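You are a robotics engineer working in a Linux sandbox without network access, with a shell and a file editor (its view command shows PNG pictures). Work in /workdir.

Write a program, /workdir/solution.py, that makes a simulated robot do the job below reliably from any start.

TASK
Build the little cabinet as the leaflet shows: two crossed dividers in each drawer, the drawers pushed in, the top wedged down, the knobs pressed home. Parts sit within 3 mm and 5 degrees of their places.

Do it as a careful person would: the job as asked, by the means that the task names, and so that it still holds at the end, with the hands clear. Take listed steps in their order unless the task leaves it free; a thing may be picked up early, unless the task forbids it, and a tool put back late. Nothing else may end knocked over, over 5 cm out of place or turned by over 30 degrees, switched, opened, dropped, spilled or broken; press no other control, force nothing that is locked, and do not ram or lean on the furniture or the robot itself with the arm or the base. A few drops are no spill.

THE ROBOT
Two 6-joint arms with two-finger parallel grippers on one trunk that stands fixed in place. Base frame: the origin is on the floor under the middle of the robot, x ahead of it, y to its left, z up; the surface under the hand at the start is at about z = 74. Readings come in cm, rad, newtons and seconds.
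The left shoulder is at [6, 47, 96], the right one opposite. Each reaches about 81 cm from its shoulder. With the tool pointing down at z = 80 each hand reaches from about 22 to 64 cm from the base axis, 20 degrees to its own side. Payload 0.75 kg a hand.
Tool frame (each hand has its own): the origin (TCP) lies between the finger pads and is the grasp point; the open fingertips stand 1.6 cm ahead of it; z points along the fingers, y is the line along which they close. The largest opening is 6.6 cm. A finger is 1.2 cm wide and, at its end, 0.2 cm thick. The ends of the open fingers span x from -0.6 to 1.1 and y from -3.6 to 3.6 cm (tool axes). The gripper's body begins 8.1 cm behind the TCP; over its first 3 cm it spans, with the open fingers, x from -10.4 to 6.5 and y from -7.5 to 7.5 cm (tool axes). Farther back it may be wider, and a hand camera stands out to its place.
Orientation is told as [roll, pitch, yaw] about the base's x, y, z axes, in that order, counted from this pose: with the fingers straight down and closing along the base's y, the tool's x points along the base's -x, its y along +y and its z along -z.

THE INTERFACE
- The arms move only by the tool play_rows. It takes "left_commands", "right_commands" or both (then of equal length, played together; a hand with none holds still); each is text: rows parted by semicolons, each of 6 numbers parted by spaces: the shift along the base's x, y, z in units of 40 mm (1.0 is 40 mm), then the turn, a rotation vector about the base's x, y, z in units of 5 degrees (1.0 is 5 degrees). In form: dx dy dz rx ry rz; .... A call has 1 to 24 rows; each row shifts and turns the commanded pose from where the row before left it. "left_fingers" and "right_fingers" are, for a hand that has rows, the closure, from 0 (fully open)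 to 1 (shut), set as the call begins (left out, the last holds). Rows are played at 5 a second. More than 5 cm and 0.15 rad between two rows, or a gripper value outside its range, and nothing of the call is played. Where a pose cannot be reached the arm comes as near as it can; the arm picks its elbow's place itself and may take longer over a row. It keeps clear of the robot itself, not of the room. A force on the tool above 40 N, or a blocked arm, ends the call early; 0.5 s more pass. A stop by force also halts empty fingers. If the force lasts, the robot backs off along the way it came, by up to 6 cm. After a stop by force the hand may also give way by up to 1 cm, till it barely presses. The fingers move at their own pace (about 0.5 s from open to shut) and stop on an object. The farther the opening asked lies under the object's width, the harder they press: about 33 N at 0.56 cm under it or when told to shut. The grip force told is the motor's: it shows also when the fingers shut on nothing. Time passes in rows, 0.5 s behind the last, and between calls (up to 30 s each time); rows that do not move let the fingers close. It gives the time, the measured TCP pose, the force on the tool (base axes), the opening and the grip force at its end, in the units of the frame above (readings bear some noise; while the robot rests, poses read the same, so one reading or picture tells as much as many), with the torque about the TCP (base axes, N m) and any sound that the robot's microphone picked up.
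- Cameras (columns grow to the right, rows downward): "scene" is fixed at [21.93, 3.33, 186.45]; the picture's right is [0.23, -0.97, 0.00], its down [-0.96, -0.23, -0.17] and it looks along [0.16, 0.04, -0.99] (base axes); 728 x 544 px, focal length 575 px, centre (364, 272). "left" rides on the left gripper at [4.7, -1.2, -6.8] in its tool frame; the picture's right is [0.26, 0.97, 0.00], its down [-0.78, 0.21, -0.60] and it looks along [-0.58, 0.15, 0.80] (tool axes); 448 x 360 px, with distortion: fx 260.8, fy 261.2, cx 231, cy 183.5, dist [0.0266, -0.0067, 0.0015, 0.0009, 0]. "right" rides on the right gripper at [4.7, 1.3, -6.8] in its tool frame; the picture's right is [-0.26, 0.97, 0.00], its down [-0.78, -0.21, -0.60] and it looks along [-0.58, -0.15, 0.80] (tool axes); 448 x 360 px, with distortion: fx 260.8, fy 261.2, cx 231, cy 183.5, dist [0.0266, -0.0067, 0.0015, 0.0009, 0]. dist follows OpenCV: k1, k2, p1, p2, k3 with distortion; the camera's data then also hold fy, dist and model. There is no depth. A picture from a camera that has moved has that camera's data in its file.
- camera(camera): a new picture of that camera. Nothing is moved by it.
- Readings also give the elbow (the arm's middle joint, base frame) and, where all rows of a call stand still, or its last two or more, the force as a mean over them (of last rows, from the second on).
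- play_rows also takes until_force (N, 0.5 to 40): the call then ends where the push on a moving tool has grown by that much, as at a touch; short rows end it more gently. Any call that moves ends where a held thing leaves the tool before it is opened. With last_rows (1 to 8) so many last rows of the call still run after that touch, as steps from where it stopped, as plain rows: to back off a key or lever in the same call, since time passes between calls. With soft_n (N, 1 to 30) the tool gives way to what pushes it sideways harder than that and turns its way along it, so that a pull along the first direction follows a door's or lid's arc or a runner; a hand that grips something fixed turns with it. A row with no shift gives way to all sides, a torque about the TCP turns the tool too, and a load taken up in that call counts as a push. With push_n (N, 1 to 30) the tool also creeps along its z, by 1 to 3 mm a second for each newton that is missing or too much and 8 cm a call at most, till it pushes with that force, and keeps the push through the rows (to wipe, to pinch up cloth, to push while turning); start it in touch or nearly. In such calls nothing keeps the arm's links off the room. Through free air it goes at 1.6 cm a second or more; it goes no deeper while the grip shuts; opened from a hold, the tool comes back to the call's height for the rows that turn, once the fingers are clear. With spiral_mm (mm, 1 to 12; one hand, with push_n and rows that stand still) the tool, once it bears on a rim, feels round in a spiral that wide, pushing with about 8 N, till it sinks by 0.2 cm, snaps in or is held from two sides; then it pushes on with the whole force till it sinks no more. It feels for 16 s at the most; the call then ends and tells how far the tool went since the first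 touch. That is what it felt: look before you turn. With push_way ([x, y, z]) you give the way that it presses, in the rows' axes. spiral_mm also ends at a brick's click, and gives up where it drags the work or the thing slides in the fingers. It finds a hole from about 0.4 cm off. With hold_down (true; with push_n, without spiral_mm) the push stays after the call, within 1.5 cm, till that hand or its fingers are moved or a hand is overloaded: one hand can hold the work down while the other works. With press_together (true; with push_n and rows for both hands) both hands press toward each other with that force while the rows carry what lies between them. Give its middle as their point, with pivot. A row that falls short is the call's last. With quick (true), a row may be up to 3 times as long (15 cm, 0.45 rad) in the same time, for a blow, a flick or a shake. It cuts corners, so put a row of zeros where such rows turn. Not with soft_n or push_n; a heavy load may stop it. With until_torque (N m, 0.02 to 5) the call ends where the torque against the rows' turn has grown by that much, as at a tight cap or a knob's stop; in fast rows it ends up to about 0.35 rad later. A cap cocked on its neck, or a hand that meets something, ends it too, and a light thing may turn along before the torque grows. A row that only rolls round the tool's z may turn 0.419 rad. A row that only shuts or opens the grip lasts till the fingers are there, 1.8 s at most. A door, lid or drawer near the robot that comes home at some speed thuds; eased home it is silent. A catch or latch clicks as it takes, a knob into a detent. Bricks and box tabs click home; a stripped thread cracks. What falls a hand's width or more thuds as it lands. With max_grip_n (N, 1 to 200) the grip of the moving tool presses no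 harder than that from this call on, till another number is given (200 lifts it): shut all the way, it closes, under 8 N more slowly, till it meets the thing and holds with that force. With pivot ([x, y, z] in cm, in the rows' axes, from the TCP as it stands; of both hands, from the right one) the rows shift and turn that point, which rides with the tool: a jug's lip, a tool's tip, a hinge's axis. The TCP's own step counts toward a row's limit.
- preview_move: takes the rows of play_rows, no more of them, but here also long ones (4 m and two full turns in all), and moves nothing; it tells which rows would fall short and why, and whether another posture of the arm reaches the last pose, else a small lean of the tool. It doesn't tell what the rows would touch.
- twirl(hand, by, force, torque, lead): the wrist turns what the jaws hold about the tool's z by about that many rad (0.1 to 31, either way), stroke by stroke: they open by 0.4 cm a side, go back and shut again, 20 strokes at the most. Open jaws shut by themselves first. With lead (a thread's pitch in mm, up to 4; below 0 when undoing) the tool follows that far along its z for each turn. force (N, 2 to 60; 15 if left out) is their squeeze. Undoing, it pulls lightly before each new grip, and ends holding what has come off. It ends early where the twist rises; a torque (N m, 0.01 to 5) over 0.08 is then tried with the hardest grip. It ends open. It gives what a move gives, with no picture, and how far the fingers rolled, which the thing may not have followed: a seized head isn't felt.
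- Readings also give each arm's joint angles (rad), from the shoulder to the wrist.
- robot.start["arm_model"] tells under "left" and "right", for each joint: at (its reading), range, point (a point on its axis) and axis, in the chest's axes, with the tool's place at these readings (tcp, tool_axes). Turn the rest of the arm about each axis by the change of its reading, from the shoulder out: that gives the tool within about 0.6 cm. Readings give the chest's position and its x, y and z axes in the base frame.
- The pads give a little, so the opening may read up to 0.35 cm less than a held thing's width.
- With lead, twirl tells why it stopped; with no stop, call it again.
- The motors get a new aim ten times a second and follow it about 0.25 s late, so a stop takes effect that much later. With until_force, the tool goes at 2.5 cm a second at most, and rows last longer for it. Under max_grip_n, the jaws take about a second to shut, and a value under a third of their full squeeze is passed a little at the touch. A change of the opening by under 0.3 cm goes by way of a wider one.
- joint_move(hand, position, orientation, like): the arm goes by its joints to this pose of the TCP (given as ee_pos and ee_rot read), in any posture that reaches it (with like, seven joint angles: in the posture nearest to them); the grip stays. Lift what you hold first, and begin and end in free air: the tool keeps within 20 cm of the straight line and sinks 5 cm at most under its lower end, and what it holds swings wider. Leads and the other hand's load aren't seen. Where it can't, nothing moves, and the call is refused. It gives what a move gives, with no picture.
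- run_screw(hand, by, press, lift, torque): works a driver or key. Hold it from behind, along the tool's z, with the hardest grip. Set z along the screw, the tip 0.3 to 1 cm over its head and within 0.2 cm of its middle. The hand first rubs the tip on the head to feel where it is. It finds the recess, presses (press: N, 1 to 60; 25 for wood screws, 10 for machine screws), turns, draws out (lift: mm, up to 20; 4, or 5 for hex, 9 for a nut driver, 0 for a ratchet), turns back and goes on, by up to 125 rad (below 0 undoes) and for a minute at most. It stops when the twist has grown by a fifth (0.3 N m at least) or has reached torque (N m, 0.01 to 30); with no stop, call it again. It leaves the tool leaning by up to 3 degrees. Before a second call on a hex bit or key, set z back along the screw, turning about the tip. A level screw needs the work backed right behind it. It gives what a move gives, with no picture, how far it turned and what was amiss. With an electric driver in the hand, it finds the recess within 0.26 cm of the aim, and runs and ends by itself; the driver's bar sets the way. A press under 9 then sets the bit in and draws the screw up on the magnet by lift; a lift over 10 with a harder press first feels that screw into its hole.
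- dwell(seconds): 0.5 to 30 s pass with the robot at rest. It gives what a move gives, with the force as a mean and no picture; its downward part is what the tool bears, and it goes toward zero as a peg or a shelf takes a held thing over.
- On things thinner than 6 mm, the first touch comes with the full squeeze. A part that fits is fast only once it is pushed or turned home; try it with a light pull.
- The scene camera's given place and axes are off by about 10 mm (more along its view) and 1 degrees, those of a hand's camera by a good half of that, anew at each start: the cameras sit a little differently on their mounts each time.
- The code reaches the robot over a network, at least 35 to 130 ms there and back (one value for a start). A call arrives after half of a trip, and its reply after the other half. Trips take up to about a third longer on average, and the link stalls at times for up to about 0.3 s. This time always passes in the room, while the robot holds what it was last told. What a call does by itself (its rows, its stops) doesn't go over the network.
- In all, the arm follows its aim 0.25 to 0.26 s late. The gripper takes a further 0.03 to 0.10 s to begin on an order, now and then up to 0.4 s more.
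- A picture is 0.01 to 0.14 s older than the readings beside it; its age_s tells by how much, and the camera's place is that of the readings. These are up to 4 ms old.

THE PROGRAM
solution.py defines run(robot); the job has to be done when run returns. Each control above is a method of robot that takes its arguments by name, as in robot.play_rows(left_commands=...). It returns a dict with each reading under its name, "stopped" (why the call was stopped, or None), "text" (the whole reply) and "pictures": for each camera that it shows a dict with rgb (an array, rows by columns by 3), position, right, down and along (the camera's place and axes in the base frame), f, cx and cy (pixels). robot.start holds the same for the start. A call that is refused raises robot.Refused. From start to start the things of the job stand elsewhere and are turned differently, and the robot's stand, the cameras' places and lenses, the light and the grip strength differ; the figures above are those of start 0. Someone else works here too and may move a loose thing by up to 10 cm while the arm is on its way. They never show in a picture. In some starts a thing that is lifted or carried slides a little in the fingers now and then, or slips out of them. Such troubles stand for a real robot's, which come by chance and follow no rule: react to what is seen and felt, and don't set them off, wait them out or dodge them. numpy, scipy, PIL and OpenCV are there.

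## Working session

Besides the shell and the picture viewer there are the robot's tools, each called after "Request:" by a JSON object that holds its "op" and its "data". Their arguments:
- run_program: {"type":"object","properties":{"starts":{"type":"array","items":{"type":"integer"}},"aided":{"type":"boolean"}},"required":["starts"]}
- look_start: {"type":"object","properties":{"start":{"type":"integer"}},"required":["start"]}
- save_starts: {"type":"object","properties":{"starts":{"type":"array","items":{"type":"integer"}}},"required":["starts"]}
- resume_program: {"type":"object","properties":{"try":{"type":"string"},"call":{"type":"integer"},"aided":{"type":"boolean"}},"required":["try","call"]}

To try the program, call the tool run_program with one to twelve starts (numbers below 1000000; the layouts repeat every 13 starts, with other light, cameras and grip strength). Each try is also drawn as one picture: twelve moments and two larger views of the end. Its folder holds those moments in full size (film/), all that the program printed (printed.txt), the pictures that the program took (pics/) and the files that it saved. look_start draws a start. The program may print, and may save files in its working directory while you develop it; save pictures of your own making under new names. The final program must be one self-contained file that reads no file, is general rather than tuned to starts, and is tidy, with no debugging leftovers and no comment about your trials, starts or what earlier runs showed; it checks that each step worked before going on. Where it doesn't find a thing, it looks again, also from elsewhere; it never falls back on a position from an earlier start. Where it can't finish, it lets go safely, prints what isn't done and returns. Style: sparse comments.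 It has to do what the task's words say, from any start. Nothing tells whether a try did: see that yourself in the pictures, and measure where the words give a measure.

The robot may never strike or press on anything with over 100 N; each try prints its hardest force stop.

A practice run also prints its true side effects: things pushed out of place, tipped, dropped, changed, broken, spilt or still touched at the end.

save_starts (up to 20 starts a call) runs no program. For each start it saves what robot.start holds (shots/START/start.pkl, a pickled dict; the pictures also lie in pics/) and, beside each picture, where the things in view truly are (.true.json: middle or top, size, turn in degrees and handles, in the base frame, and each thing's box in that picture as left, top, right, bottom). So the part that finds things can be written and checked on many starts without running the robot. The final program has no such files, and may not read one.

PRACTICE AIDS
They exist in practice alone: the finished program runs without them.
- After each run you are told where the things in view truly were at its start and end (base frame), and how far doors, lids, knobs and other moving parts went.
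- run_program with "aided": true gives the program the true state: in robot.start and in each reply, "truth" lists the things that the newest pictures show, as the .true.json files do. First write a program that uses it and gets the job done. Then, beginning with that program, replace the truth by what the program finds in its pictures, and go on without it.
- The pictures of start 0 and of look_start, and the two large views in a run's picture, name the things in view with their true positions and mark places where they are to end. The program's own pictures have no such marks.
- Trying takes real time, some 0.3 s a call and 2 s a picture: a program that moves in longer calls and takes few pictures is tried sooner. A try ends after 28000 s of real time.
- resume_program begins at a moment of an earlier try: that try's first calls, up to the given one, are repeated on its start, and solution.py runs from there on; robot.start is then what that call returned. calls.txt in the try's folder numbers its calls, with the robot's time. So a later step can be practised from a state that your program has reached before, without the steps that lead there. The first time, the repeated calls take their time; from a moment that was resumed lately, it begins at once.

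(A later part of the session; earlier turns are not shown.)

```bash
cd /workdir && cat src/a_geom.py src/b_kin.py src/c_shape.py src/d_parts.py
```

```text
import itertools
import math

import cv2
import numpy as np
from scipy.sparse.csgraph import dijkstra
from scipy.spatial import ConvexHull

# Lengths are in cm and angles in rad. A pose is a 4 x 4 matrix.

EX, EY, EZ = np.eye(3)
DEG = math.pi / 180
TOOL_DOWN = np.diag([-1.0, 1.0, -1.0])


def vec(*values):
    return np.array(values, float)


def unit(v):
    return v / np.linalg.norm(v)


def norm(v):
    return float(np.linalg.norm(v))


def wrap(angle, period=2 * math.pi):
    return (angle + period / 2) % period - period / 2


def rot(rotvec):
    return cv2.Rodrigues(np.asarray(rotvec, float).reshape(3, 1))[0]


def skew(v):
    return np.cross(np.eye(3), v)


def rotvec(R):
    w = 0.5 * vec(R[2, 1] - R[1, 2], R[0, 2] - R[2, 0], R[1, 0] - R[0, 1])
    sin, cos = norm(w), 0.5 * (np.trace(R) - 1)
    if sin < 1e-7:
        return w if cos > 0 else cv2.Rodrigues(np.ascontiguousarray(R))[0].ravel()
    return w * math.atan2(sin, cos) / sin


def pose(p=(0, 0, 0), R=None):
    T = np.eye(4)
    T[:3, 3] = p
    if R is not None:
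        T[:3, :3] = R
    return T


def flat(x, y, z, yaw=0.0):
    return pose((x, y, z), rot(EZ * yaw))


def inv(T):
    return pose(-T[:3, :3].T @ T[:3, 3], T[:3, :3].T)


def apply(T, points):
    return np.asarray(points, float) @ T[:3, :3].T + T[:3, 3]


def yaw_of(T):
    return math.atan2(T[1, 0], T[0, 0])


def tilt_of(T):
    return math.acos(np.clip(T[2, 2], -1, 1))


def moved(T, shift=(0, 0, 0), turn=(0, 0, 0), about=None):
    """T turned about a point (its origin if none is given) and shifted, in base axes."""
    R = rot(turn)
    c = T[:3, 3] if about is None else np.asarray(about, float)
    return pose(c + R @ (T[:3, 3] - c) + shift, R @ T[:3, :3])


def backed(T, distance):
    return moved(T, -distance * T[:3, 2])


def between(A, B):
    """Shift and turn, in base axes, that lead from A to B."""
    return B[:3, 3] - A[:3, 3], rotvec(B[:3, :3] @ A[:3, :3].T)


def blend(A, B, share):
    shift, turn = between(A, B)
    return moved(A, shift * share, turn * share)


def from_rpy(rpy):
    return rot(EZ * rpy[2]) @ rot(EY * rpy[1]) @ rot(EX * rpy[0]) @ TOOL_DOWN


def to_rpy(R):
    M = R @ TOOL_DOWN
    return [math.atan2(M[2, 1], M[2, 2]), -math.asin(np.clip(M[2, 0], -1, 1)), math.atan2(M[1, 0], M[0, 0])]


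def tool_axes(heading, lean=0.0, roll=0.0):
    """Fingers down, then leant so that they point along the heading, then rolled about themselves."""
    return rot(EZ * heading) @ rot(-EY * lean) @ TOOL_DOWN @ rot(EZ * roll)
UPPER_ARM, UPPER_BEND, FOREARM, HAND_LENGTH = math.hypot(5.955, 30.0), math.atan2(5.955, 30.0), 30.0, 19.98
SHOULDER = {"left": vec(6, 47, 96), "right": vec(6, -47, 96)}
JOINT_LOW = vec(-1.9, -1.6, 0.52, -2.9, 0.16, -3.0)
JOINT_HIGH = vec(1.9, 1.17, 2.9, 2.9, 2.1, 3.0)


def forward(side, q):
    """Tool pose, and the point and axis of each joint."""
    R0 = rot(EZ * q[0])
    R1 = R0 @ rot(EY * (q[1] + UPPER_BEND))
    R2 = R0 @ rot(EY * (q[1] + q[2]))
    R3 = R2 @ rot(EZ * q[3])
    R4 = R3 @ rot(EY * q[4])
    shoulder = SHOULDER[side]
    elbow = shoulder + R1[:, 2] * UPPER_ARM
    wrist = elbow + R2[:, 2] * FOREARM
    T = pose(wrist + R4[:, 2] * HAND_LENGTH, R4 @ rot(EZ * q[5]))
    return (T, np.array([shoulder, shoulder, elbow, wrist, wrist, wrist]),
            np.array([EZ, R0[:, 1], R0[:, 1], R2[:, 2], R3[:, 1], R4[:, 2]]))


def span_of(side, T):
    """The way from the shoulder to the wrist."""
    return T[:3, 3] - HAND_LENGTH * T[:3, 2] - SHOULDER[side]


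def inverse(side, T):
    """Joint angles with the elbow up and the wrist bent down."""
    w = span_of(side, T)
    bend = math.acos(min(1.0, (w @ w - UPPER_ARM ** 2 - FOREARM ** 2) / (2 * UPPER_ARM * FOREARM)))
    q0 = math.atan2(w[1], w[0])
    q1 = (math.atan2(math.hypot(w[0], w[1]), w[2]) - UPPER_BEND
          - math.atan2(FOREARM * math.sin(bend), UPPER_ARM + FOREARM * math.cos(bend)))
    q2 = bend + UPPER_BEND
    M = (rot(EZ * q0) @ rot(EY * (q1 + q2))).T @ T[:3, :3]
    return vec(q0, q1, q2, math.atan2(M[1, 2], M[0, 2]), math.acos(max(-1.0, min(1.0, M[2, 2]))),
               math.atan2(M[2, 1], -M[2, 0]))


def jacobian(side, q):
    """Rows: shift of the TCP, then turn of the tool."""
    T, points, axes = forward(side, q)
    return np.vstack([np.cross(axes, T[:3, 3] - points).T, axes.T])
def box_corners(xs, ys, zs):
    return np.array(list(itertools.product(xs, ys, zs)), float)


class Shape:
    """A rigid part: the edges that a camera can see, and the convex pieces that it fills."""

    def __init__(self, solids=(), cuts=(), lines=(), pieces=()):
        self.edges, self.pieces = list(lines), [np.array(p, float) for p in pieces]
        if len(solids):
            self._carve(np.array(solids, float).reshape(-1, 3, 2), np.array(cuts, float).reshape(-1, 3, 2))
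        self.ends = np.array([e[:2] for e in self.edges], float).reshape(-1, 2, 3)
        self.normals = np.array([e[2:4] for e in self.edges], float).reshape(-1, 2, 3)
        self.convex = np.array([e[4] for e in self.edges], bool)
        self.smooth = np.array([len(e) > 5 for e in self.edges], bool)
        faces = [np.unique(np.round(ConvexHull(p).equations, 5), axis=0) for p in self.pieces]
        most = max(len(f) for f in faces)
        self.faces = np.array([np.resize(f, (most, 4)) for f in faces])
        self.corners = np.concatenate(self.pieces)
        self.low, self.high = self.corners.min(0), self.corners.max(0)
        self.middle, self.radius = (self.low + self.high) / 2, norm(self.high - self.low) / 2
        self._skins = {}

    def _carve(self, solids, cuts):
        solids, cuts = np.sort(solids, 2), np.sort(cuts, 2)
        planes = [np.unique(np.round(np.concatenate([solids, cuts])[:, a], 6)) for a in range(3)]
        mid = np.stack(np.meshgrid(*[(p[1:] + p[:-1]) / 2 for p in planes], indexing="ij"), -1)
        full = np.zeros(mid.shape[:3], bool)
        for boxes, state in ((solids, True), (cuts, False)):
            for box in boxes:
                full[np.all((mid > box[:, 0]) & (mid < box[:, 1]), -1)] = state
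        for a, b, c in ((0, 1, 2), (1, 2, 0), (2, 0, 1)):
            grid = np.pad(full.transpose(a, b, c), ((0, 0), (1, 1), (1, 1)))
            for j, k in itertools.product(range(len(planes[b])), range(len(planes[c]))):
                around = [tuple(cells.ravel()) for cells in grid[:, j:j + 2, k:k + 2]]
                first = 0
                for cells, run in itertools.groupby(around):
                    last = first + len(list(run))
                    if sum(cells) in (1, 3):
                        convex = sum(cells) == 1
                        odd = cells.index(convex)
                        ends = np.zeros((2, 3))
                        ends[:, a], ends[:, b], ends[:, c] = planes[a][[first, last]], planes[b][j], planes[c][k]
                        out = 1 if convex else -1
                        self.edges.append((*ends, np.eye(3)[b] * out * (1 - 2 * (odd // 2)),
                                           np.eye(3)[c] * out * (1 - 2 * (odd % 2)), convex))
                    first = last
        left = full.copy()
        while left.any():
            low = np.argwhere(left)[0]
            high = low + 1
            for a in range(3):
                while high[a] < full.shape[a]:
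                    high[a] += 1
                    if not full[tuple(map(slice, low, high))].all():
                        high[a] -= 1
                        break
            left[tuple(map(slice, low, high))] = False
            self.pieces.append(box_corners(*[(planes[a][low[a]], planes[a][high[a]]) for a in range(3)]))

    def samples(self, eye, step):
        """Points and directions along the edges that face the eye, about `step` rad apart as seen from it."""
        facing = np.einsum("eij,ej->ei", self.normals, eye - self.ends[:, 0]) > 0
        shown = np.where(self.convex, facing.any(1), facing.all(1)) & ~(self.smooth & facing.all(1))
        a, b = self.ends[shown, 0], self.ends[shown, 1]
        ra, rb = np.linalg.norm(a - eye, axis=1), np.linalg.norm(b - eye, axis=1)
        angle = np.arccos(np.clip(np.sum((a - eye) * (b - eye), 1) / (ra * rb), -1, 1))
        total = np.floor(np.cumsum(angle / step) + 0.5).astype(int)
        count = np.diff(total, prepend=0)
        which = np.repeat(np.arange(len(a)), count)
        share = (np.arange(len(which)) - (total - count)[which] + 0.5) / count[which]
        share = share * ra[which] / (share * ra[which] + (1 - share) * rb[which])
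        way = (b - a)[which]
        outline = (facing[shown, 0] != facing[shown, 1])[which]
        return a[which] + way * share[:, None], way / np.linalg.norm(way, axis=1, keepdims=True), outline

    def hides(self, eye, points, margin=-0.006):
        """Which points lie behind or within the shape, grown by the margin."""
        ray = points - eye
        length = np.linalg.norm(ray, axis=1)
        ahead = np.clip(ray @ (self.middle - eye) / length, 0, length)
        near = np.linalg.norm(eye + ray * (ahead / length)[:, None] - self.middle, axis=1) < self.radius + 1
        hidden = np.zeros(len(points), bool)
        if near.any():
            outside = (self.faces[..., :3] @ eye + self.faces[..., 3] - margin)[..., None]
            rate = self.faces[..., :3] @ ray[near].T
            cross = -outside / np.where(np.abs(rate) < 1e-9, 1e-9, rate)
            enter = np.where(rate <= -1e-9, cross, -np.inf).max(1)
            leave = np.where(rate > -1e-9, cross, np.inf).min(1)
            hidden[near] = np.any((enter < leave) & (leave > 0) & (enter < 1 - 0.04 / length[near]), 0)
        return hidden

    def distance(self, points):
        """A lower bound of each point's distance; negative within."""
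        return (self.faces[..., :3] @ points.T + self.faces[..., 3:]).max(1).min(0)

    def skin(self, step):
        """Points spread over the surface."""
        if step not in self._skins:
            points = []
            for piece in self.pieces:
                for a, b, c in piece[ConvexHull(piece).simplices]:
                    n = max(1, math.ceil(1.5 * max(norm(a - b), norm(b - c), norm(a - c)) / step))
                    i, j = np.nonzero(np.add.outer(np.arange(n + 1), np.arange(n + 1)) <= n)
                    points.append((np.outer(i, a) + np.outer(j, b) + np.outer(n - i - j, c)) / n)
            points = np.concatenate([self.corners] + points)
            points = points[self.distance(points) > -0.01]
            cells = np.unique(np.round(points / step), axis=0, return_index=True)[1]
            self._skins[step] = np.concatenate([self.corners[ConvexHull(self.corners).vertices], points[cells]])
        return self._skins[step]


def convex_shape(points):
    points = np.array(points, float)
    hull = ConvexHull(points)
    lines = [(*points[np.delete(corners, k)], hull.equations[face, :3], hull.equations[other, :3], True)
             for face, corners in enumerate(hull.simplices) for k, other in enumerate(hull.neighbors[face])
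             if other > face and hull.equations[face, :3] @ hull.equations[other, :3] < 0.9999]
    return Shape(lines=lines, pieces=[points])


def turned_shape(profile, count=20):
    """A body turned about x, seen by its outline, from the (x, radius) corners of its profile as x rises."""
    turns = np.arange(count + 1) * 2 * math.pi / count
    rims, facets = ([vec(0, math.cos(t), math.sin(t)) for t in turns + lag] for lag in (0, math.pi / count))
    steps = np.diff(profile, axis=0)
    slopes = steps / np.linalg.norm(steps, axis=1, keepdims=True)

    def at(i, k):
        return EX * profile[i][0] + rims[k] * profile[i][1]

    def normal(i, k):
        return facets[k % count] * slopes[i][0] - EX * slopes[i][1]
    lines, pieces = [], []
    for i in range(1, len(profile) - 1):
        if slopes[i - 1][0] * slopes[i][1] < slopes[i - 1][1] * slopes[i][0]:
            lines += [(at(i, k), at(i, k + 1), normal(i - 1, k), normal(i, k), True, True) for k in range(count)]
    for i in np.nonzero(steps[:, 0] > 0)[0]:
        lines += [(at(i, k), at(i + 1, k), normal(i, k - 1), normal(i, k), True, True) for k in range(count)]
        pieces.append([at(j, k) for j in (i, i + 1) for k in range(count)])
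    return Shape(lines=lines, pieces=pieces)
# The kit. Every part's axes are those of the finished cabinet: x from front to back, y to the left, z up.

TABLE = 74.0
FOOT_HEIGHT, SIDE_Y, SIDE_HEIGHT, TENON_DEPTH, TENON_TOP = 2.2, 7.2, 13.0, 1.5, 16.6
RUNNER_TOPS = (0.0, 4.6, 9.2)
GROOVE_X = 4.7
TOP_THICKNESS = 1.2
PEG_LENGTH, HOLE_HEIGHT = 0.92, 1.9
DRAWER_HALF, DRAWER_HEIGHT, DRAWER_FLOOR, CROSSING_X = 4.85, 3.6, 0.55, 0.35


def mirrored(xs, ys, zs):
    return [(xs, ys, zs), (xs, (-ys[1], -ys[0]), zs)]


def peg_hole(middle, u, v, count=16):
    turn = np.arange(count + 1) * 2 * math.pi / count
    rim, out = middle + 0.47 * (np.outer(np.cos(turn), u) + np.outer(np.sin(turn), v)), np.cross(u, v)
    return [(a, b, out, out, True) for a, b in zip(rim, rim[1:])]


def side_shape(sign):
    """The left (+1) or right (-1) side, about the middle of the shoulder that stands on the foot."""
    def inward(a, b):
        return -sign * a, -sign * b
    board = (-0.6, 0.6)
    return Shape([((-5.6, 5.6), board, (0, SIDE_HEIGHT)), ((-3, 3), board, (-TENON_DEPTH, 0)),
                  ((-2, 2), board, (0, TENON_TOP))]
                 + [((-5.4, 4.3), inward(0.6, 1.3), (z - 0.8, z)) for z in RUNNER_TOPS[1:]],
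                 [((4.32, 5.06), inward(0.1, 1), (-1, 14)), ((-0.67, 0.67), (-1, 1), (14.1, 15.38))])


def drawer_shape():
    inside = (DRAWER_FLOOR, 4)
    return Shape([((-DRAWER_HALF, DRAWER_HALF), (-6.5, 6.5), (0, DRAWER_HEIGHT))],
                 [((-3.25, 3.95), (-5.6, 5.6), inside), ((-0.02, 0.72), (-5.9, 5.9), inside),
                  ((-3.55, 4.25), (-0.37, 0.37), inside)],
                 lines=peg_hole(vec(-DRAWER_HALF, 0, HOLE_HEIGHT), EZ, EY))


def finger_shape(sign):
    """One finger, about the place of its tip when the jaws are shut."""
    def at(x, y, z):
        return vec(x, sign * (y + 0.102 * (1.47 - z) + 0.016 * (x - 0.3)), z)
    inner = vec(0, -sign, -0.05)
    lines = [(at(-0.144, 0, 1.47), at(0.837, 0, 1.47), inner, inner, True),
             (at(-0.144, 0, 1.47), at(-2.253, 0, -4.5), inner, inner, True),
             (at(0.216, 0, -0.312), at(-1.1, 0, -4), inner, inner, True),
             (at(0.216, 0, -0.312), at(0.921, 0, -4), inner, inner, True),
             (at(0.834, 0.178, 1.47), at(1.54, 1.3, -2), EX, EX, True)]
    tip = [at(x, y, 1.47) for x in (-0.144, 0.837) for y in (0, 0.178)]
    waist = [at(x, y, -2.4) for x in (-1.51, 1.62) for y in (0, 1.42)]
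    root = [at(x, y, -7.6) for x in (-3.3, 2.3) for y in (0, 2.3)]
    return Shape(lines=lines, pieces=[tip + waist, waist + root])


FOOT = Shape([((-6.1, 6.1), (-9.8, 9.8), (-FOOT_HEIGHT, 0))], mirrored((-3.07, 3.07), (6.53, 7.87), (-1.7, 1)))
SIDES = {sign: side_shape(sign) for sign in (1, -1)}
BACK = Shape([((-0.3, 0.3), (-7, 7), (0, 12.9))])
TOP = Shape([((-6.1, 6.1), (-9.8, 9.8), (0, TOP_THICKNESS)), ((-0.8, 0.8), (-3.6, 3.6), (0, 4))],
            mirrored((-2.09, 2.09), (6.52, 7.88), (-1, 2)) + [((-1, 1), (-2.4, 2.4), (TOP_THICKNESS, 2.8))])
DRAWER = drawer_shape()
LONG_DIVIDER = Shape([((-0.3, 0.3), (-5.83, 5.83), (0, 3))], [((-1, 1), (-0.37, 0.37), (1.45, 4))])
SHORT_DIVIDER = Shape([((-0.3, 0.3), (-3.83, 3.83), (0, 3))], [((-1, 1), (-0.37, 0.37), (-1, 1.55))])
PANEL_RACK = Shape([((-8, 8), (-8, 8), (0, 2.2))])
DIVIDER_RACK = Shape([((-13, 13), (-6.75, 6.75), (0, 1.6))])
KNOB_BLOCK = Shape([((-6.5, 6.5), (-2, 2), (0, 1.6))],
                   lines=[line for x in (-4.5, 0, 4.5) for line in peg_hole(vec(x, 0, 1.6), EX, EY)])
WEDGE = convex_shape([(x, y, z) for x, z in ((-2.3, 0), (-2.3, 1.29), (2.17, 0.85), (2.3, 0.72), (2.3, 0))
                      for y in (-0.6, 0.6)])
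KNOB = turned_shape([(-1.85, 0), (-1.85, 1.1), (-0.85, 1.1), (-0.85, 0.45), (-0.42, 0.45), (-0.15, 0.74), (0, 0.74),
                     (0, 0.385), (PEG_LENGTH, 0.385), (PEG_LENGTH, 0)])
FINGERS = {sign: finger_shape(sign) for sign in (1, -1)}
PALM = Shape(pieces=[box_corners((-3.3, 1.9), (-7.5, 7.5), (-10.5, -7.6)), box_corners((-3.6, 1.6), (-3, 3), (-22, -10)),
                     box_corners((-10.4, -3), (-2.4, 2.4), (-15.5, -8.1)), box_corners((1.9, 6.5), (-2.6, 2.6), (-10, -6.4))])
LIMB = Shape([((-3, 3), (-3.5, 3.5), (-2, 32))])
STAND = Shape([((-20, 18), (-70, 70), (60, 83.5)), ((-30, -14), (-70, 70), (60, 150))]
              + mirrored((-4, 16.5), (36.5, 57.5), (60, 86)) + mirrored((-1, 13), (40, 54), (60, 100)))


def resting(shape, turn=(0, 0, 0)):
    """The pose in which a shape, so turned, rests on the table with its middle over the origin."""
    R = rot(turn)
    return pose(-(R @ shape.middle) * (1, 1, 0) + EZ * (TABLE - (shape.corners @ R[2]).min()), R)
```

```bash
cd /workdir && cat src/e_vision.py src/f_find.py
```

```text
DIRECTIONS = 12


def spread(shift, turn):
    """Covariance of a pose from the deviations of its shift and turn, in its own axes."""
    return np.diag(np.concatenate([np.broadcast_to(shift, 3), np.broadcast_to(turn, 3)]) ** 2 + 1e-8)


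def on_table(shift, turn):
    return spread((shift, shift, 0), (0, 0, turn))


def spread_about(T, shift, turn):
    """The same, with the deviations told at the pose T within the frame."""
    carry = np.kron(np.eye(2), T[:3, :3])
    carry[:3, 3:] = skew(T[:3, 3]) @ T[:3, :3]
    return carry @ spread(shift, turn) @ carry.T


class Frame:
    """A pose that rides on its parent, with the shape that stands there, if any."""

    def __init__(self, local, parent=None, shape=None, name=""):
        self.local, self.parent, self.shape, self.name = local, parent, shape, name

    @property
    def T(self):
        return self.local if self.parent is None else self.parent.T @ self.local

    @property
    def place(self):
        return self.T[:3, 3]

    def put(self, T, parent=None):
        self.local, self.parent = T if parent is None else inv(parent.T) @ T, parent

    @property
    def root(self):
        return self if self.parent is None else self.parent.root

    def rides_on(self, other):
        return self is other or (self.parent is not None and self.parent.rides_on(other))

    def nudge(self, twist):
        self.local = self.local @ pose(twist[:3], rot(twist[3:]))

    def twist_to(self, local):
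        step = inv(self.local) @ local
        return np.concatenate([step[:3, 3], rotvec(step[:3, :3])])


def given_pose(picture):
    u, _, v = np.linalg.svd(np.array([picture["right"], picture["down"], picture["along"]], float).T)
    return pose(picture["position"], u @ v)


def edge_maps(image):
    """For each direction, how much of an edge runs that way through each pixel."""
    gx, gy = (cv2.Sobel(image, cv2.CV_32F, *order) / 8 for order in ((1, 0), (0, 1)))
    xx, xy, yy = (cv2.GaussianBlur(cv2.transform(a * b, np.ones((1, 3))), (0, 0), 0.8)
                  for a, b in ((gx, gx), (gx, gy), (gy, gy)))
    maps = []
    for k in range(DIRECTIONS):
        c, s = math.cos(k * math.pi / DIRECTIONS), math.sin(k * math.pi / DIRECTIONS)
        across = np.maximum(xx * (s * s) - xy * (2 * s * c) + yy * (c * c), 0)
        edge = np.maximum(np.sqrt(across) - 1.5 * np.sqrt(np.maximum(xx + yy - across, 0)), 0) ** 2
        maps.append((255 * edge / (edge + 36)).astype(np.uint8))
    return maps


def widened(maps, blur):
    kernel = np.ones((2 * blur - 1,) * 2, np.uint8)
    return np.array([cv2.GaussianBlur(cv2.dilate(m, kernel), (0, 0), 0.6 * blur) for m in maps])


def direction_index(rise, run):
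    return np.round(np.arctan2(rise, run) * DIRECTIONS / math.pi).astype(int) % DIRECTIONS


class View:
    """A picture, the frame of its camera, and the robot's own parts that stand in the way."""

    def __init__(self, picture, frame, blockers=()):
        self.frame, self.blockers = frame, list(blockers)
        self.rgb = np.asarray(picture["rgb"])
        self.focal = vec(picture["f"], picture.get("fy") or picture["f"])
        self.centre = vec(picture["cx"], picture["cy"])
        self.dist = np.zeros(5) if picture.get("dist") is None else np.array(picture["dist"], float)
        self.size = vec(*self.rgb.shape[1::-1])
        self.image = cv2.GaussianBlur(self.rgb.astype(np.float32), (0, 0), 0.7)
        self.image *= 110 / max(50.0, float(np.percentile(self.image, 65)))
        self._maps = {}

    def lens(self, points):
        depth = np.maximum(points[..., 2], 0.1)
        x, y = points[..., 0] / depth, points[..., 1] / depth
        k1, k2, p1, p2, k3 = self.dist
        r2 = np.minimum(x * x + y * y, 2.0)
        gain = 1 + r2 * (k1 + r2 * (k2 + r2 * k3))
        return np.stack([x * gain + 2 * p1 * x * y + p2 * (r2 + 2 * x * x),
                         y * gain + p1 * (r2 + 2 * y * y) + 2 * p2 * x * y], -1) * self.focal + self.centre

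    def project(self, points):
        return self.lens(apply(inv(self.frame.T), points))

    def rays(self, pixels):
        K = np.array([[self.focal[0], 0, self.centre[0]], [0, self.focal[1], self.centre[1]], [0, 0, 1]])
        plain = cv2.undistortPoints(np.asarray(pixels, float).reshape(-1, 1, 2), K, self.dist).reshape(-1, 2)
        return np.column_stack([plain, np.ones(len(plain))]) @ self.frame.T[:3, :3].T

    def on_level(self, pixels, z):
        eye, rays = self.frame.place, self.rays(pixels)
        return eye + rays * ((z - eye[2]) / np.minimum(rays[:, 2], -1e-3))[:, None]

    def sees(self, points, things, margin=0.12):
        T = self.frame.T
        local = apply(inv(T), points)
        pixels = self.lens(local)
        seen = (local[:, 2] > 3.3) & np.all((pixels > 3) & (pixels < self.size - 4), 1)
        for group, grow in ((self.blockers, margin), (things, -0.006)):
            for thing in group:
                if seen.any():
                    back = inv(thing.T)
                    seen[seen] = ~thing.shape.hides(apply(back, T[:3, 3]), apply(back, points[seen]), grow)
        return seen

    def maps(self, blur):
        if blur not in self._maps:
            if 0 not in self._maps:
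                self._maps[0] = edge_maps(self.image)
            self._maps[blur] = widened(self._maps[0], blur)
        return self._maps[blur]

    def crossings(self, pixels, along, reach, keep=3):
        """Offsets and strengths of the strongest picture edges across each sample."""
        across = along[:, ::-1] * (-1, 1)
        steps = np.arange(-reach - 1, reach + 1.01, 0.5)
        profile = 0
        for k in (-1.5, 0, 1.5):
            grid = (pixels[:, None] + across[:, None] * steps[:, None] + along[:, None] * k).astype(np.float32)
            profile = profile + cv2.remap(self.image, grid[..., 0], grid[..., 1], cv2.INTER_LINEAR,
                                          borderMode=cv2.BORDER_REPLICATE) / 3
        slope = np.linalg.norm(profile[:, 2:] - profile[:, :-2], axis=2)
        before, here, after = slope[:, :-2], slope[:, 1:-1], slope[:, 2:]
        peaks = np.where((here >= after) & (here > before), here, 0)
        offsets = steps[2:-2] + 0.25 * (before - after) / np.minimum(before - 2 * here + after, -1e-6)
        best = np.argsort(-peaks, 1)[:, :keep]
        strength = np.take_along_axis(peaks, best, 1)
        return np.where(strength > 0, np.take_along_axis(offsets, best, 1), 99), strength


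class Outline:
    """Samples of the things' edges in one view, and how they move with the free frames."""

    def __init__(self, view, shown, things, free=(), step=5.0):
        self.view, self.shown = view, list(shown)
        T = view.frame.T
        points, ways, owner = [np.zeros((0, 3))], [np.zeros((0, 3))], [np.zeros(0, int)]
        for k, thing in enumerate(self.shown):
            M = thing.T
            p, w, _ = thing.shape.samples(apply(inv(M), T[:3, 3]), step / view.focal[0])
            points.append(apply(M, p)), ways.append(w @ M[:3, :3].T), owner.append(np.full(len(p), k))
        points, ways, owner = np.concatenate(points), np.concatenate(ways), np.concatenate(owner)
        seen = view.sees(points, things)
        points, ways, self.owner = points[seen], ways[seen], owner[seen]
        self.points, self.pixels = points, view.project(points)
        slopes = np.stack([view.project(points + 0.001 * axis) - self.pixels for axis in np.eye(3)], -1) / 0.001
        along = np.einsum("nij,nj->ni", slopes, ways)
        self.along = along / np.maximum(np.linalg.norm(along, axis=1, keepdims=True), 1e-9)
        self.motion = np.zeros((len(points), 2, 6 * len(free)))
        for k, frame in enumerate(free):
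            sense = np.array([t.rides_on(frame) for t in self.shown], float)[self.owner] - view.frame.rides_on(frame)
            M = frame.T
            turning = np.cross(M[:3, :3].T, (points - M[:3, 3])[:, None]).transpose(0, 2, 1)
            self.motion[:, :, 6 * k:6 * k + 6] = sense[:, None, None] * np.concatenate(
                [slopes @ M[:3, :3], slopes @ turning], 2)
        self.across = np.einsum("ni,nij->nj", self.along[:, ::-1] * (-1, 1), self.motion)

    def merit(self, twists, blur):
        """Summed edge evidence for each of many twists."""
        maps = self.view.maps(blur)
        way = direction_index(self.along[:, 1], self.along[:, 0])
        u = (twists @ self.motion[:, 0].T + self.pixels[:, 0] + 0.5).astype(int).clip(0, maps.shape[2] - 1)
        v = (twists @ self.motion[:, 1].T + self.pixels[:, 1] + 0.5).astype(int).clip(0, maps.shape[1] - 1)
        return maps[way, v, u].sum(1) / 255


class Fit:
    """Moves the free frames, within their joint prior, till the shown things' edges match the views."""

    def __init__(self, views, shown, things, free, prior, step=5.0):
        self.views, self.shown, self.things, self.step = views, list(shown), list(things), step
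        self.free, self.prior = list(free), prior
        self.origin = self.state()
        self.weight = np.linalg.inv(self.prior)
        self.covariance, self.support, self.score = self.prior, {}, 0.0

    def outlines(self, step):
        found = [Outline(view, self.shown, self.things, self.free, step) for view in self.views]
        return [o for o in found if len(o.pixels)]

    def pull(self):
        return np.concatenate([frame.twist_to(local) for frame, local in zip(self.free, self.origin)])

    def state(self):
        return [frame.local for frame in self.free]

    def restore(self, state=None):
        for frame, local in zip(self.free, state or self.origin):
            frame.local = local

    def step_by(self, twist):
        for k, frame in enumerate(self.free):
            frame.nudge(twist[6 * k:6 * k + 6])

    def refine(self, reaches=(5, 3, 2)):
        for reach in reaches:
            outlines = self.outlines(self.step)
            if not outlines:
                self.support, self.score = {}, 0.0
                return self
            found = [o.view.crossings(o.pixels, o.along, reach) for o in outlines]
            offsets, strength = (np.concatenate(part) for part in zip(*found))
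            trust = np.clip((strength - 1.5) / 9, 0, 1) * (0.3 + 0.7 * strength / (strength[:, :1] + 1e-6))
            J = np.concatenate([o.across for o in outlines])
            pull, twist, rows = self.pull(), np.zeros(J.shape[1]), np.arange(len(J))
            for scale in np.geomspace(0.7 * reach, max(0.5, 0.2 * reach), 6):
                weights = trust / (1 + ((offsets - (J @ twist)[:, None]) / scale) ** 2) ** 2
                pick = weights.argmax(1)
                w = 0.5 * weights[rows, pick]
                H = J.T @ (J * w[:, None]) + self.weight
                twist = np.linalg.solve(H, J.T @ (w * offsets[rows, pick]) + self.weight @ pull)
            self.step_by(twist)
        self.covariance = np.linalg.inv(H)
        hit = (np.clip((strength - 1.5) / 5, 0, 1) * np.exp(-0.5 * ((offsets - (J @ twist)[:, None]) / 0.7) ** 2)).max(1)
        owner = np.concatenate([o.owner for o in outlines])
        self.support = {t: (float(hit[owner == k].mean()), int(np.sum(owner == k)))
                        for k, t in enumerate(self.shown) if np.any(owner == k)}
        pull = self.pull()
        self.score = float(np.sum(hit - 0.25) - 0.5 * pull @ self.weight @ pull)
        return self

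    def doubt(self):
        """By how many pixels the edges of the least certain thing may be off."""
        worst = 0.0
        for o in self.outlines(2 * self.step):
            variance = np.sum((o.across @ self.prior) * o.across, 1)
            worst = max(worst, np.max(np.bincount(o.owner, variance) / np.maximum(np.bincount(o.owner), 1)))
        return math.sqrt(worst)

    def guesses(self, count, tries):
        """Twists, drawn from the prior and bred, under which many edges match."""
        outlines = self.outlines(1.7 * self.step)
        if not outlines:
            return []
        J = np.concatenate([o.across for o in outlines])
        root = np.linalg.cholesky(self.prior)
        seen = J @ root
        doubt = math.sqrt(np.mean(np.sum(seen ** 2, 1)))
        gains, axes = np.linalg.eigh(seen.T @ seen / len(J))
        gains = np.sqrt(np.maximum(gains, 1e-12))
        rng = np.random.default_rng(0)
        flock = rng.normal(size=(tries, len(root))) * (gains > 0.3) * 1.3
        for blur in [b for b in (6, 4) if b < doubt] + [2, 1]:
            for _ in range(2):
                merit = sum(o.merit(flock @ (root @ axes).T, blur) for o in outlines) - 0.3 * np.sum(flock ** 2, 1)
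                leaders, order = [], np.argsort(-merit)
                while len(order) and len(leaders) < 24:
                    leaders.append(flock[order[0]])
                    order = order[np.linalg.norm((flock[order] - leaders[-1]) * gains, axis=1) > blur + 0.5]
                noise = np.minimum(0.5 * blur / gains, 0.5) * (gains > 0.3)
                flock = np.concatenate([leaders, np.repeat(leaders, 40, 0) + rng.normal(
                    size=(40 * len(leaders), len(root))) * noise])
        return [root @ axes @ leader for leader in leaders[:count]]

    def search(self, count=3, tries=2500):
        start, results = self.state(), []
        for twist in [np.zeros(len(self.prior))] + self.guesses(count, tries):
            self.restore(start)
            self.step_by(twist)
            self.refine((4, 2))
            results.append((self.score, self.state()))
        self.restore(max(results, key=lambda result: result[0])[1])
        return self.refine((3, 2))

    def match(self, thing, least=8):
        """Share of the thing's visible edges that were found."""
        share, count = self.support.get(thing, (0.0, 0))
        return share if count >= least else 0.0

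    def overall(self, least=12):
        total = sum(count for _, count in self.support.values())
        return sum(share * count for share, count in self.support.values()) / total if total >= least else 0.0
CELL = 0.25
FIELD_X, FIELD_Y = np.arange(8, 92, CELL), np.arange(-68, 72, CELL)
FIELD = np.stack(np.meshgrid(FIELD_X, FIELD_Y, indexing="ij"), -1)
RIM = 44


def from_above(view, z):
    """The picture redrawn on the field's grid at one height, and where it has anything to show."""
    local = apply(inv(view.frame.T), np.dstack([FIELD, np.full(FIELD.shape[:2], z)]))
    pixels = view.lens(local).astype(np.float32)
    shown = (local[..., 2] > 1) & np.all((pixels > 2) & (pixels < view.size - 3), -1)
    return cv2.remap(view.image, pixels[..., 0], pixels[..., 1], cv2.INTER_LINEAR,
                     borderMode=cv2.BORDER_REPLICATE), shown


def cells_of(points):
    return (np.asarray(points)[..., :2] - FIELD[0, 0]) / CELL


def paint(mask, points):
    hull = cv2.convexHull(np.round(cells_of(points)[:, ::-1].clip(-2000, 2000)).astype(np.int32))
    cv2.fillConvexPoly(mask, hull, 1)


def covered(view, things, z):
    """The cells at one height that the things hide from the view."""
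    mask, eye = np.zeros(FIELD.shape[:2], np.uint8), view.frame.place
    for thing in things:
        for piece in thing.shape.pieces:
            rays = apply(thing.T, piece) - eye
            paint(mask, eye + rays * ((z - eye[2]) / np.minimum(rays[:, 2], -0.5))[:, None])
    return mask


def disc(radius):
    size = 2 * round(radius / CELL) + 1
    return cv2.getStructuringElement(cv2.MORPH_ELLIPSE, (size, size))


def peaks(score, count, apart):
    score = score.astype(np.float32)
    for _ in range(count):
        i, j = np.unravel_index(score.argmax(), score.shape)
        yield i, j, float(score[i, j])
        cv2.circle(score, (int(j), int(i)), int(apart), -1e9, -1)


def level_edges(members, count=90):
    """Samples of the upper, level edges of an assembly, and their directions, by height."""
    ends = np.concatenate([apply(m.T, m.shape.ends[m.shape.convex & np.any(
        m.shape.normals @ m.T[2, :3] > 0.9, 1)]) for m in members])
    lengths = np.linalg.norm(ends[:, 1] - ends[:, 0], axis=1)
    marks = (np.arange(count) + 0.5) * lengths.sum() / count
    which = np.searchsorted(np.cumsum(lengths), marks)
    ways = (ends[:, 1] - ends[:, 0])[which] / lengths[which, None]
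    points = ends[which, 1] - ways * (np.cumsum(lengths)[which] - marks)[:, None]
    levels = np.round(points[:, 2] * 2)
    return {points[levels == z, 2].mean(): (points[levels == z, :2], ways[levels == z, :2])
            for z in np.unique(levels) if np.sum(levels == z) > 5}


def flat_places(view, members, yaws, count, known=()):
    """Shifts and turns on the table under which an assembly, posed about the origin, matches the picture best."""
    rows, columns = (n - 2 * RIM for n in FIELD.shape[:2])
    sums = np.zeros((len(yaws), (rows + 1) // 2, (columns + 1) // 2), np.uint16)
    for level, (points, ways) in level_edges(members).items():
        maps = widened(edge_maps(from_above(view, level)[0]), 2)
        maps[:, cv2.dilate(covered(view, list(known) + view.blockers, level), disc(0.5)) > 0] = 60
        for total, yaw in zip(sums, yaws):
            R = rot(EZ * yaw)[:2, :2]
            cells = np.round(points @ R.T / CELL).astype(int).clip(-RIM, RIM) + RIM
            for (i, j), k in zip(cells, direction_index(*(ways @ R.T).T)):
                total += maps[k, i:i + rows:2, j:j + columns:2]
    return [flat(*FIELD[RIM + 2 * i, RIM + 2 * j], 0, yaws[sums[:, i, j].argmax()])
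            for i, j, _ in peaks(sums.max(0), count, 5)]


def unlike_table(image, free):
    """How much redder each cell is than the table, and how bright it is beside the table round it."""
    red, green = image[..., 0], image[..., 1]
    hue = cv2.GaussianBlur((red - green) / (red + green + 8), (0, 0), 0.6)
    middle = free & (np.abs(FIELD[..., 0] - 52) < 22) & (np.abs(FIELD[..., 1] - 5) < 48)
    off = hue - np.percentile(hue[middle if middle.sum() > 500 else free], 35)
    table = (free & (off < 0.03)).astype(np.float32)
    around = cv2.blur(green * table, (41, 41)) + 0.01 * np.median(green[table > 0])
    return off, green * (cv2.blur(table, (41, 41)) + 0.01) / around


def largest(mask):
    count, labels, stats, _ = cv2.connectedComponentsWithStats(mask.astype(np.uint8))
    return labels == (1 + stats[1:, cv2.CC_STAT_AREA].argmax() if count > 1 else 1)


def table_and_leaflet(view, things):
    """The cells of the table that things can lie on, and a prism round the leaflet."""
    image, shown = from_above(view, TABLE)
    taken = cv2.dilate(covered(view, things, TABLE), disc(1)) > 0
    free = shown & ~taken & (cv2.dilate(covered(view, view.blockers, TABLE), disc(3)) == 0)
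    off, _ = unlike_table(image, free)
    plain = cv2.morphologyEx((free & (off < 0.035)).astype(np.uint8), cv2.MORPH_OPEN, disc(0.75))
    table, leaflet = np.zeros_like(plain), np.zeros_like(plain)
    paint(table, FIELD[largest(cv2.morphologyEx(plain | taken, cv2.MORPH_CLOSE, disc(1.5)))])
    other = table & free & (plain == 0) & (FIELD[..., 0] > 58)
    outline = FIELD[largest(cv2.morphologyEx(other, cv2.MORPH_OPEN, disc(2.5)))]
    if len(outline) < 1500:
        return table > 0, None
    corners = cv2.approxPolyDP(cv2.convexHull(outline.astype(np.float32)), 1.2, True)[:, 0]
    paint(leaflet, corners)
    return (table > 0) & (cv2.dilate(leaflet, disc(1.5)) == 0), Shape(
        pieces=[[(x + 0.25 * rise, y, TABLE + rise) for x, y in corners for rise in (0, 30)]])


def dark_spots(view, things, table):
    """Small dark parts on the table, the plainest first: the place of each, and its yaw if it is long."""
    level, half = TABLE + 1.3, 14
    image, shown = from_above(view, level)
    hidden = cv2.morphologyEx(cv2.dilate(covered(view, things, level), disc(0.25)), cv2.MORPH_CLOSE, disc(1))
    hidden |= cv2.dilate(covered(view, view.blockers, level), disc(2))
    free = shown & (cv2.erode(table.astype(np.uint8), disc(1)) > 0) & (hidden == 0)
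    if free.sum() < 500:
        return []
    off, light = unlike_table(image, free)
    dark = np.pad(np.clip((off - 0.02) / 0.04, 0, 1) * np.clip((0.8 - light) / 0.2, 0, 1) * free, 3 * half)
    grid = np.mgrid[-half:half + 1, -half:half + 1] * CELL
    yaws, edges = [None], [np.hypot(*grid) - 1.05]
    for yaw in np.arange(12) * math.pi / 12:
        along, across = np.tensordot(rot(EZ * yaw)[:2, :2].T, grid, 1)
        yaws.append(yaw), edges.append(np.maximum(np.abs(along) - 2.2, np.abs(across) - 0.6))
    kernels = [((e < 0) / np.sum(e < 0) - 0.7 * (np.abs(e - 0.9) < 0.35) / np.sum(np.abs(e - 0.9) < 0.35))
               .astype(np.float32) for e in edges]
    dark, spots = dark.astype(np.float32), []
    for i, j, _ in peaks(cv2.blur(dark, (5, 5)), 16, 6):
        window = dark[max(i - 2 * half, 0):i + 2 * half + 1, max(j - 2 * half, 0):j + 2 * half + 1]
        scores = np.array([cv2.matchTemplate(window, kernel, cv2.TM_CCORR) for kernel in kernels])
        k, di, dj = np.unravel_index(scores.argmax(), scores.shape)
        if scores.max() > 0.3:
            window[di:di + 2 * half + 1, dj:dj + 2 * half + 1] *= edges[k] > 0.45
            spots.append((scores.max(), FIELD[0, 0] + CELL * vec(i + di - 4 * half, j + dj - 4 * half), yaws[k]))
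    return [(place, yaw) for _, place, yaw in sorted(spots, key=lambda spot: -spot[0])]
```

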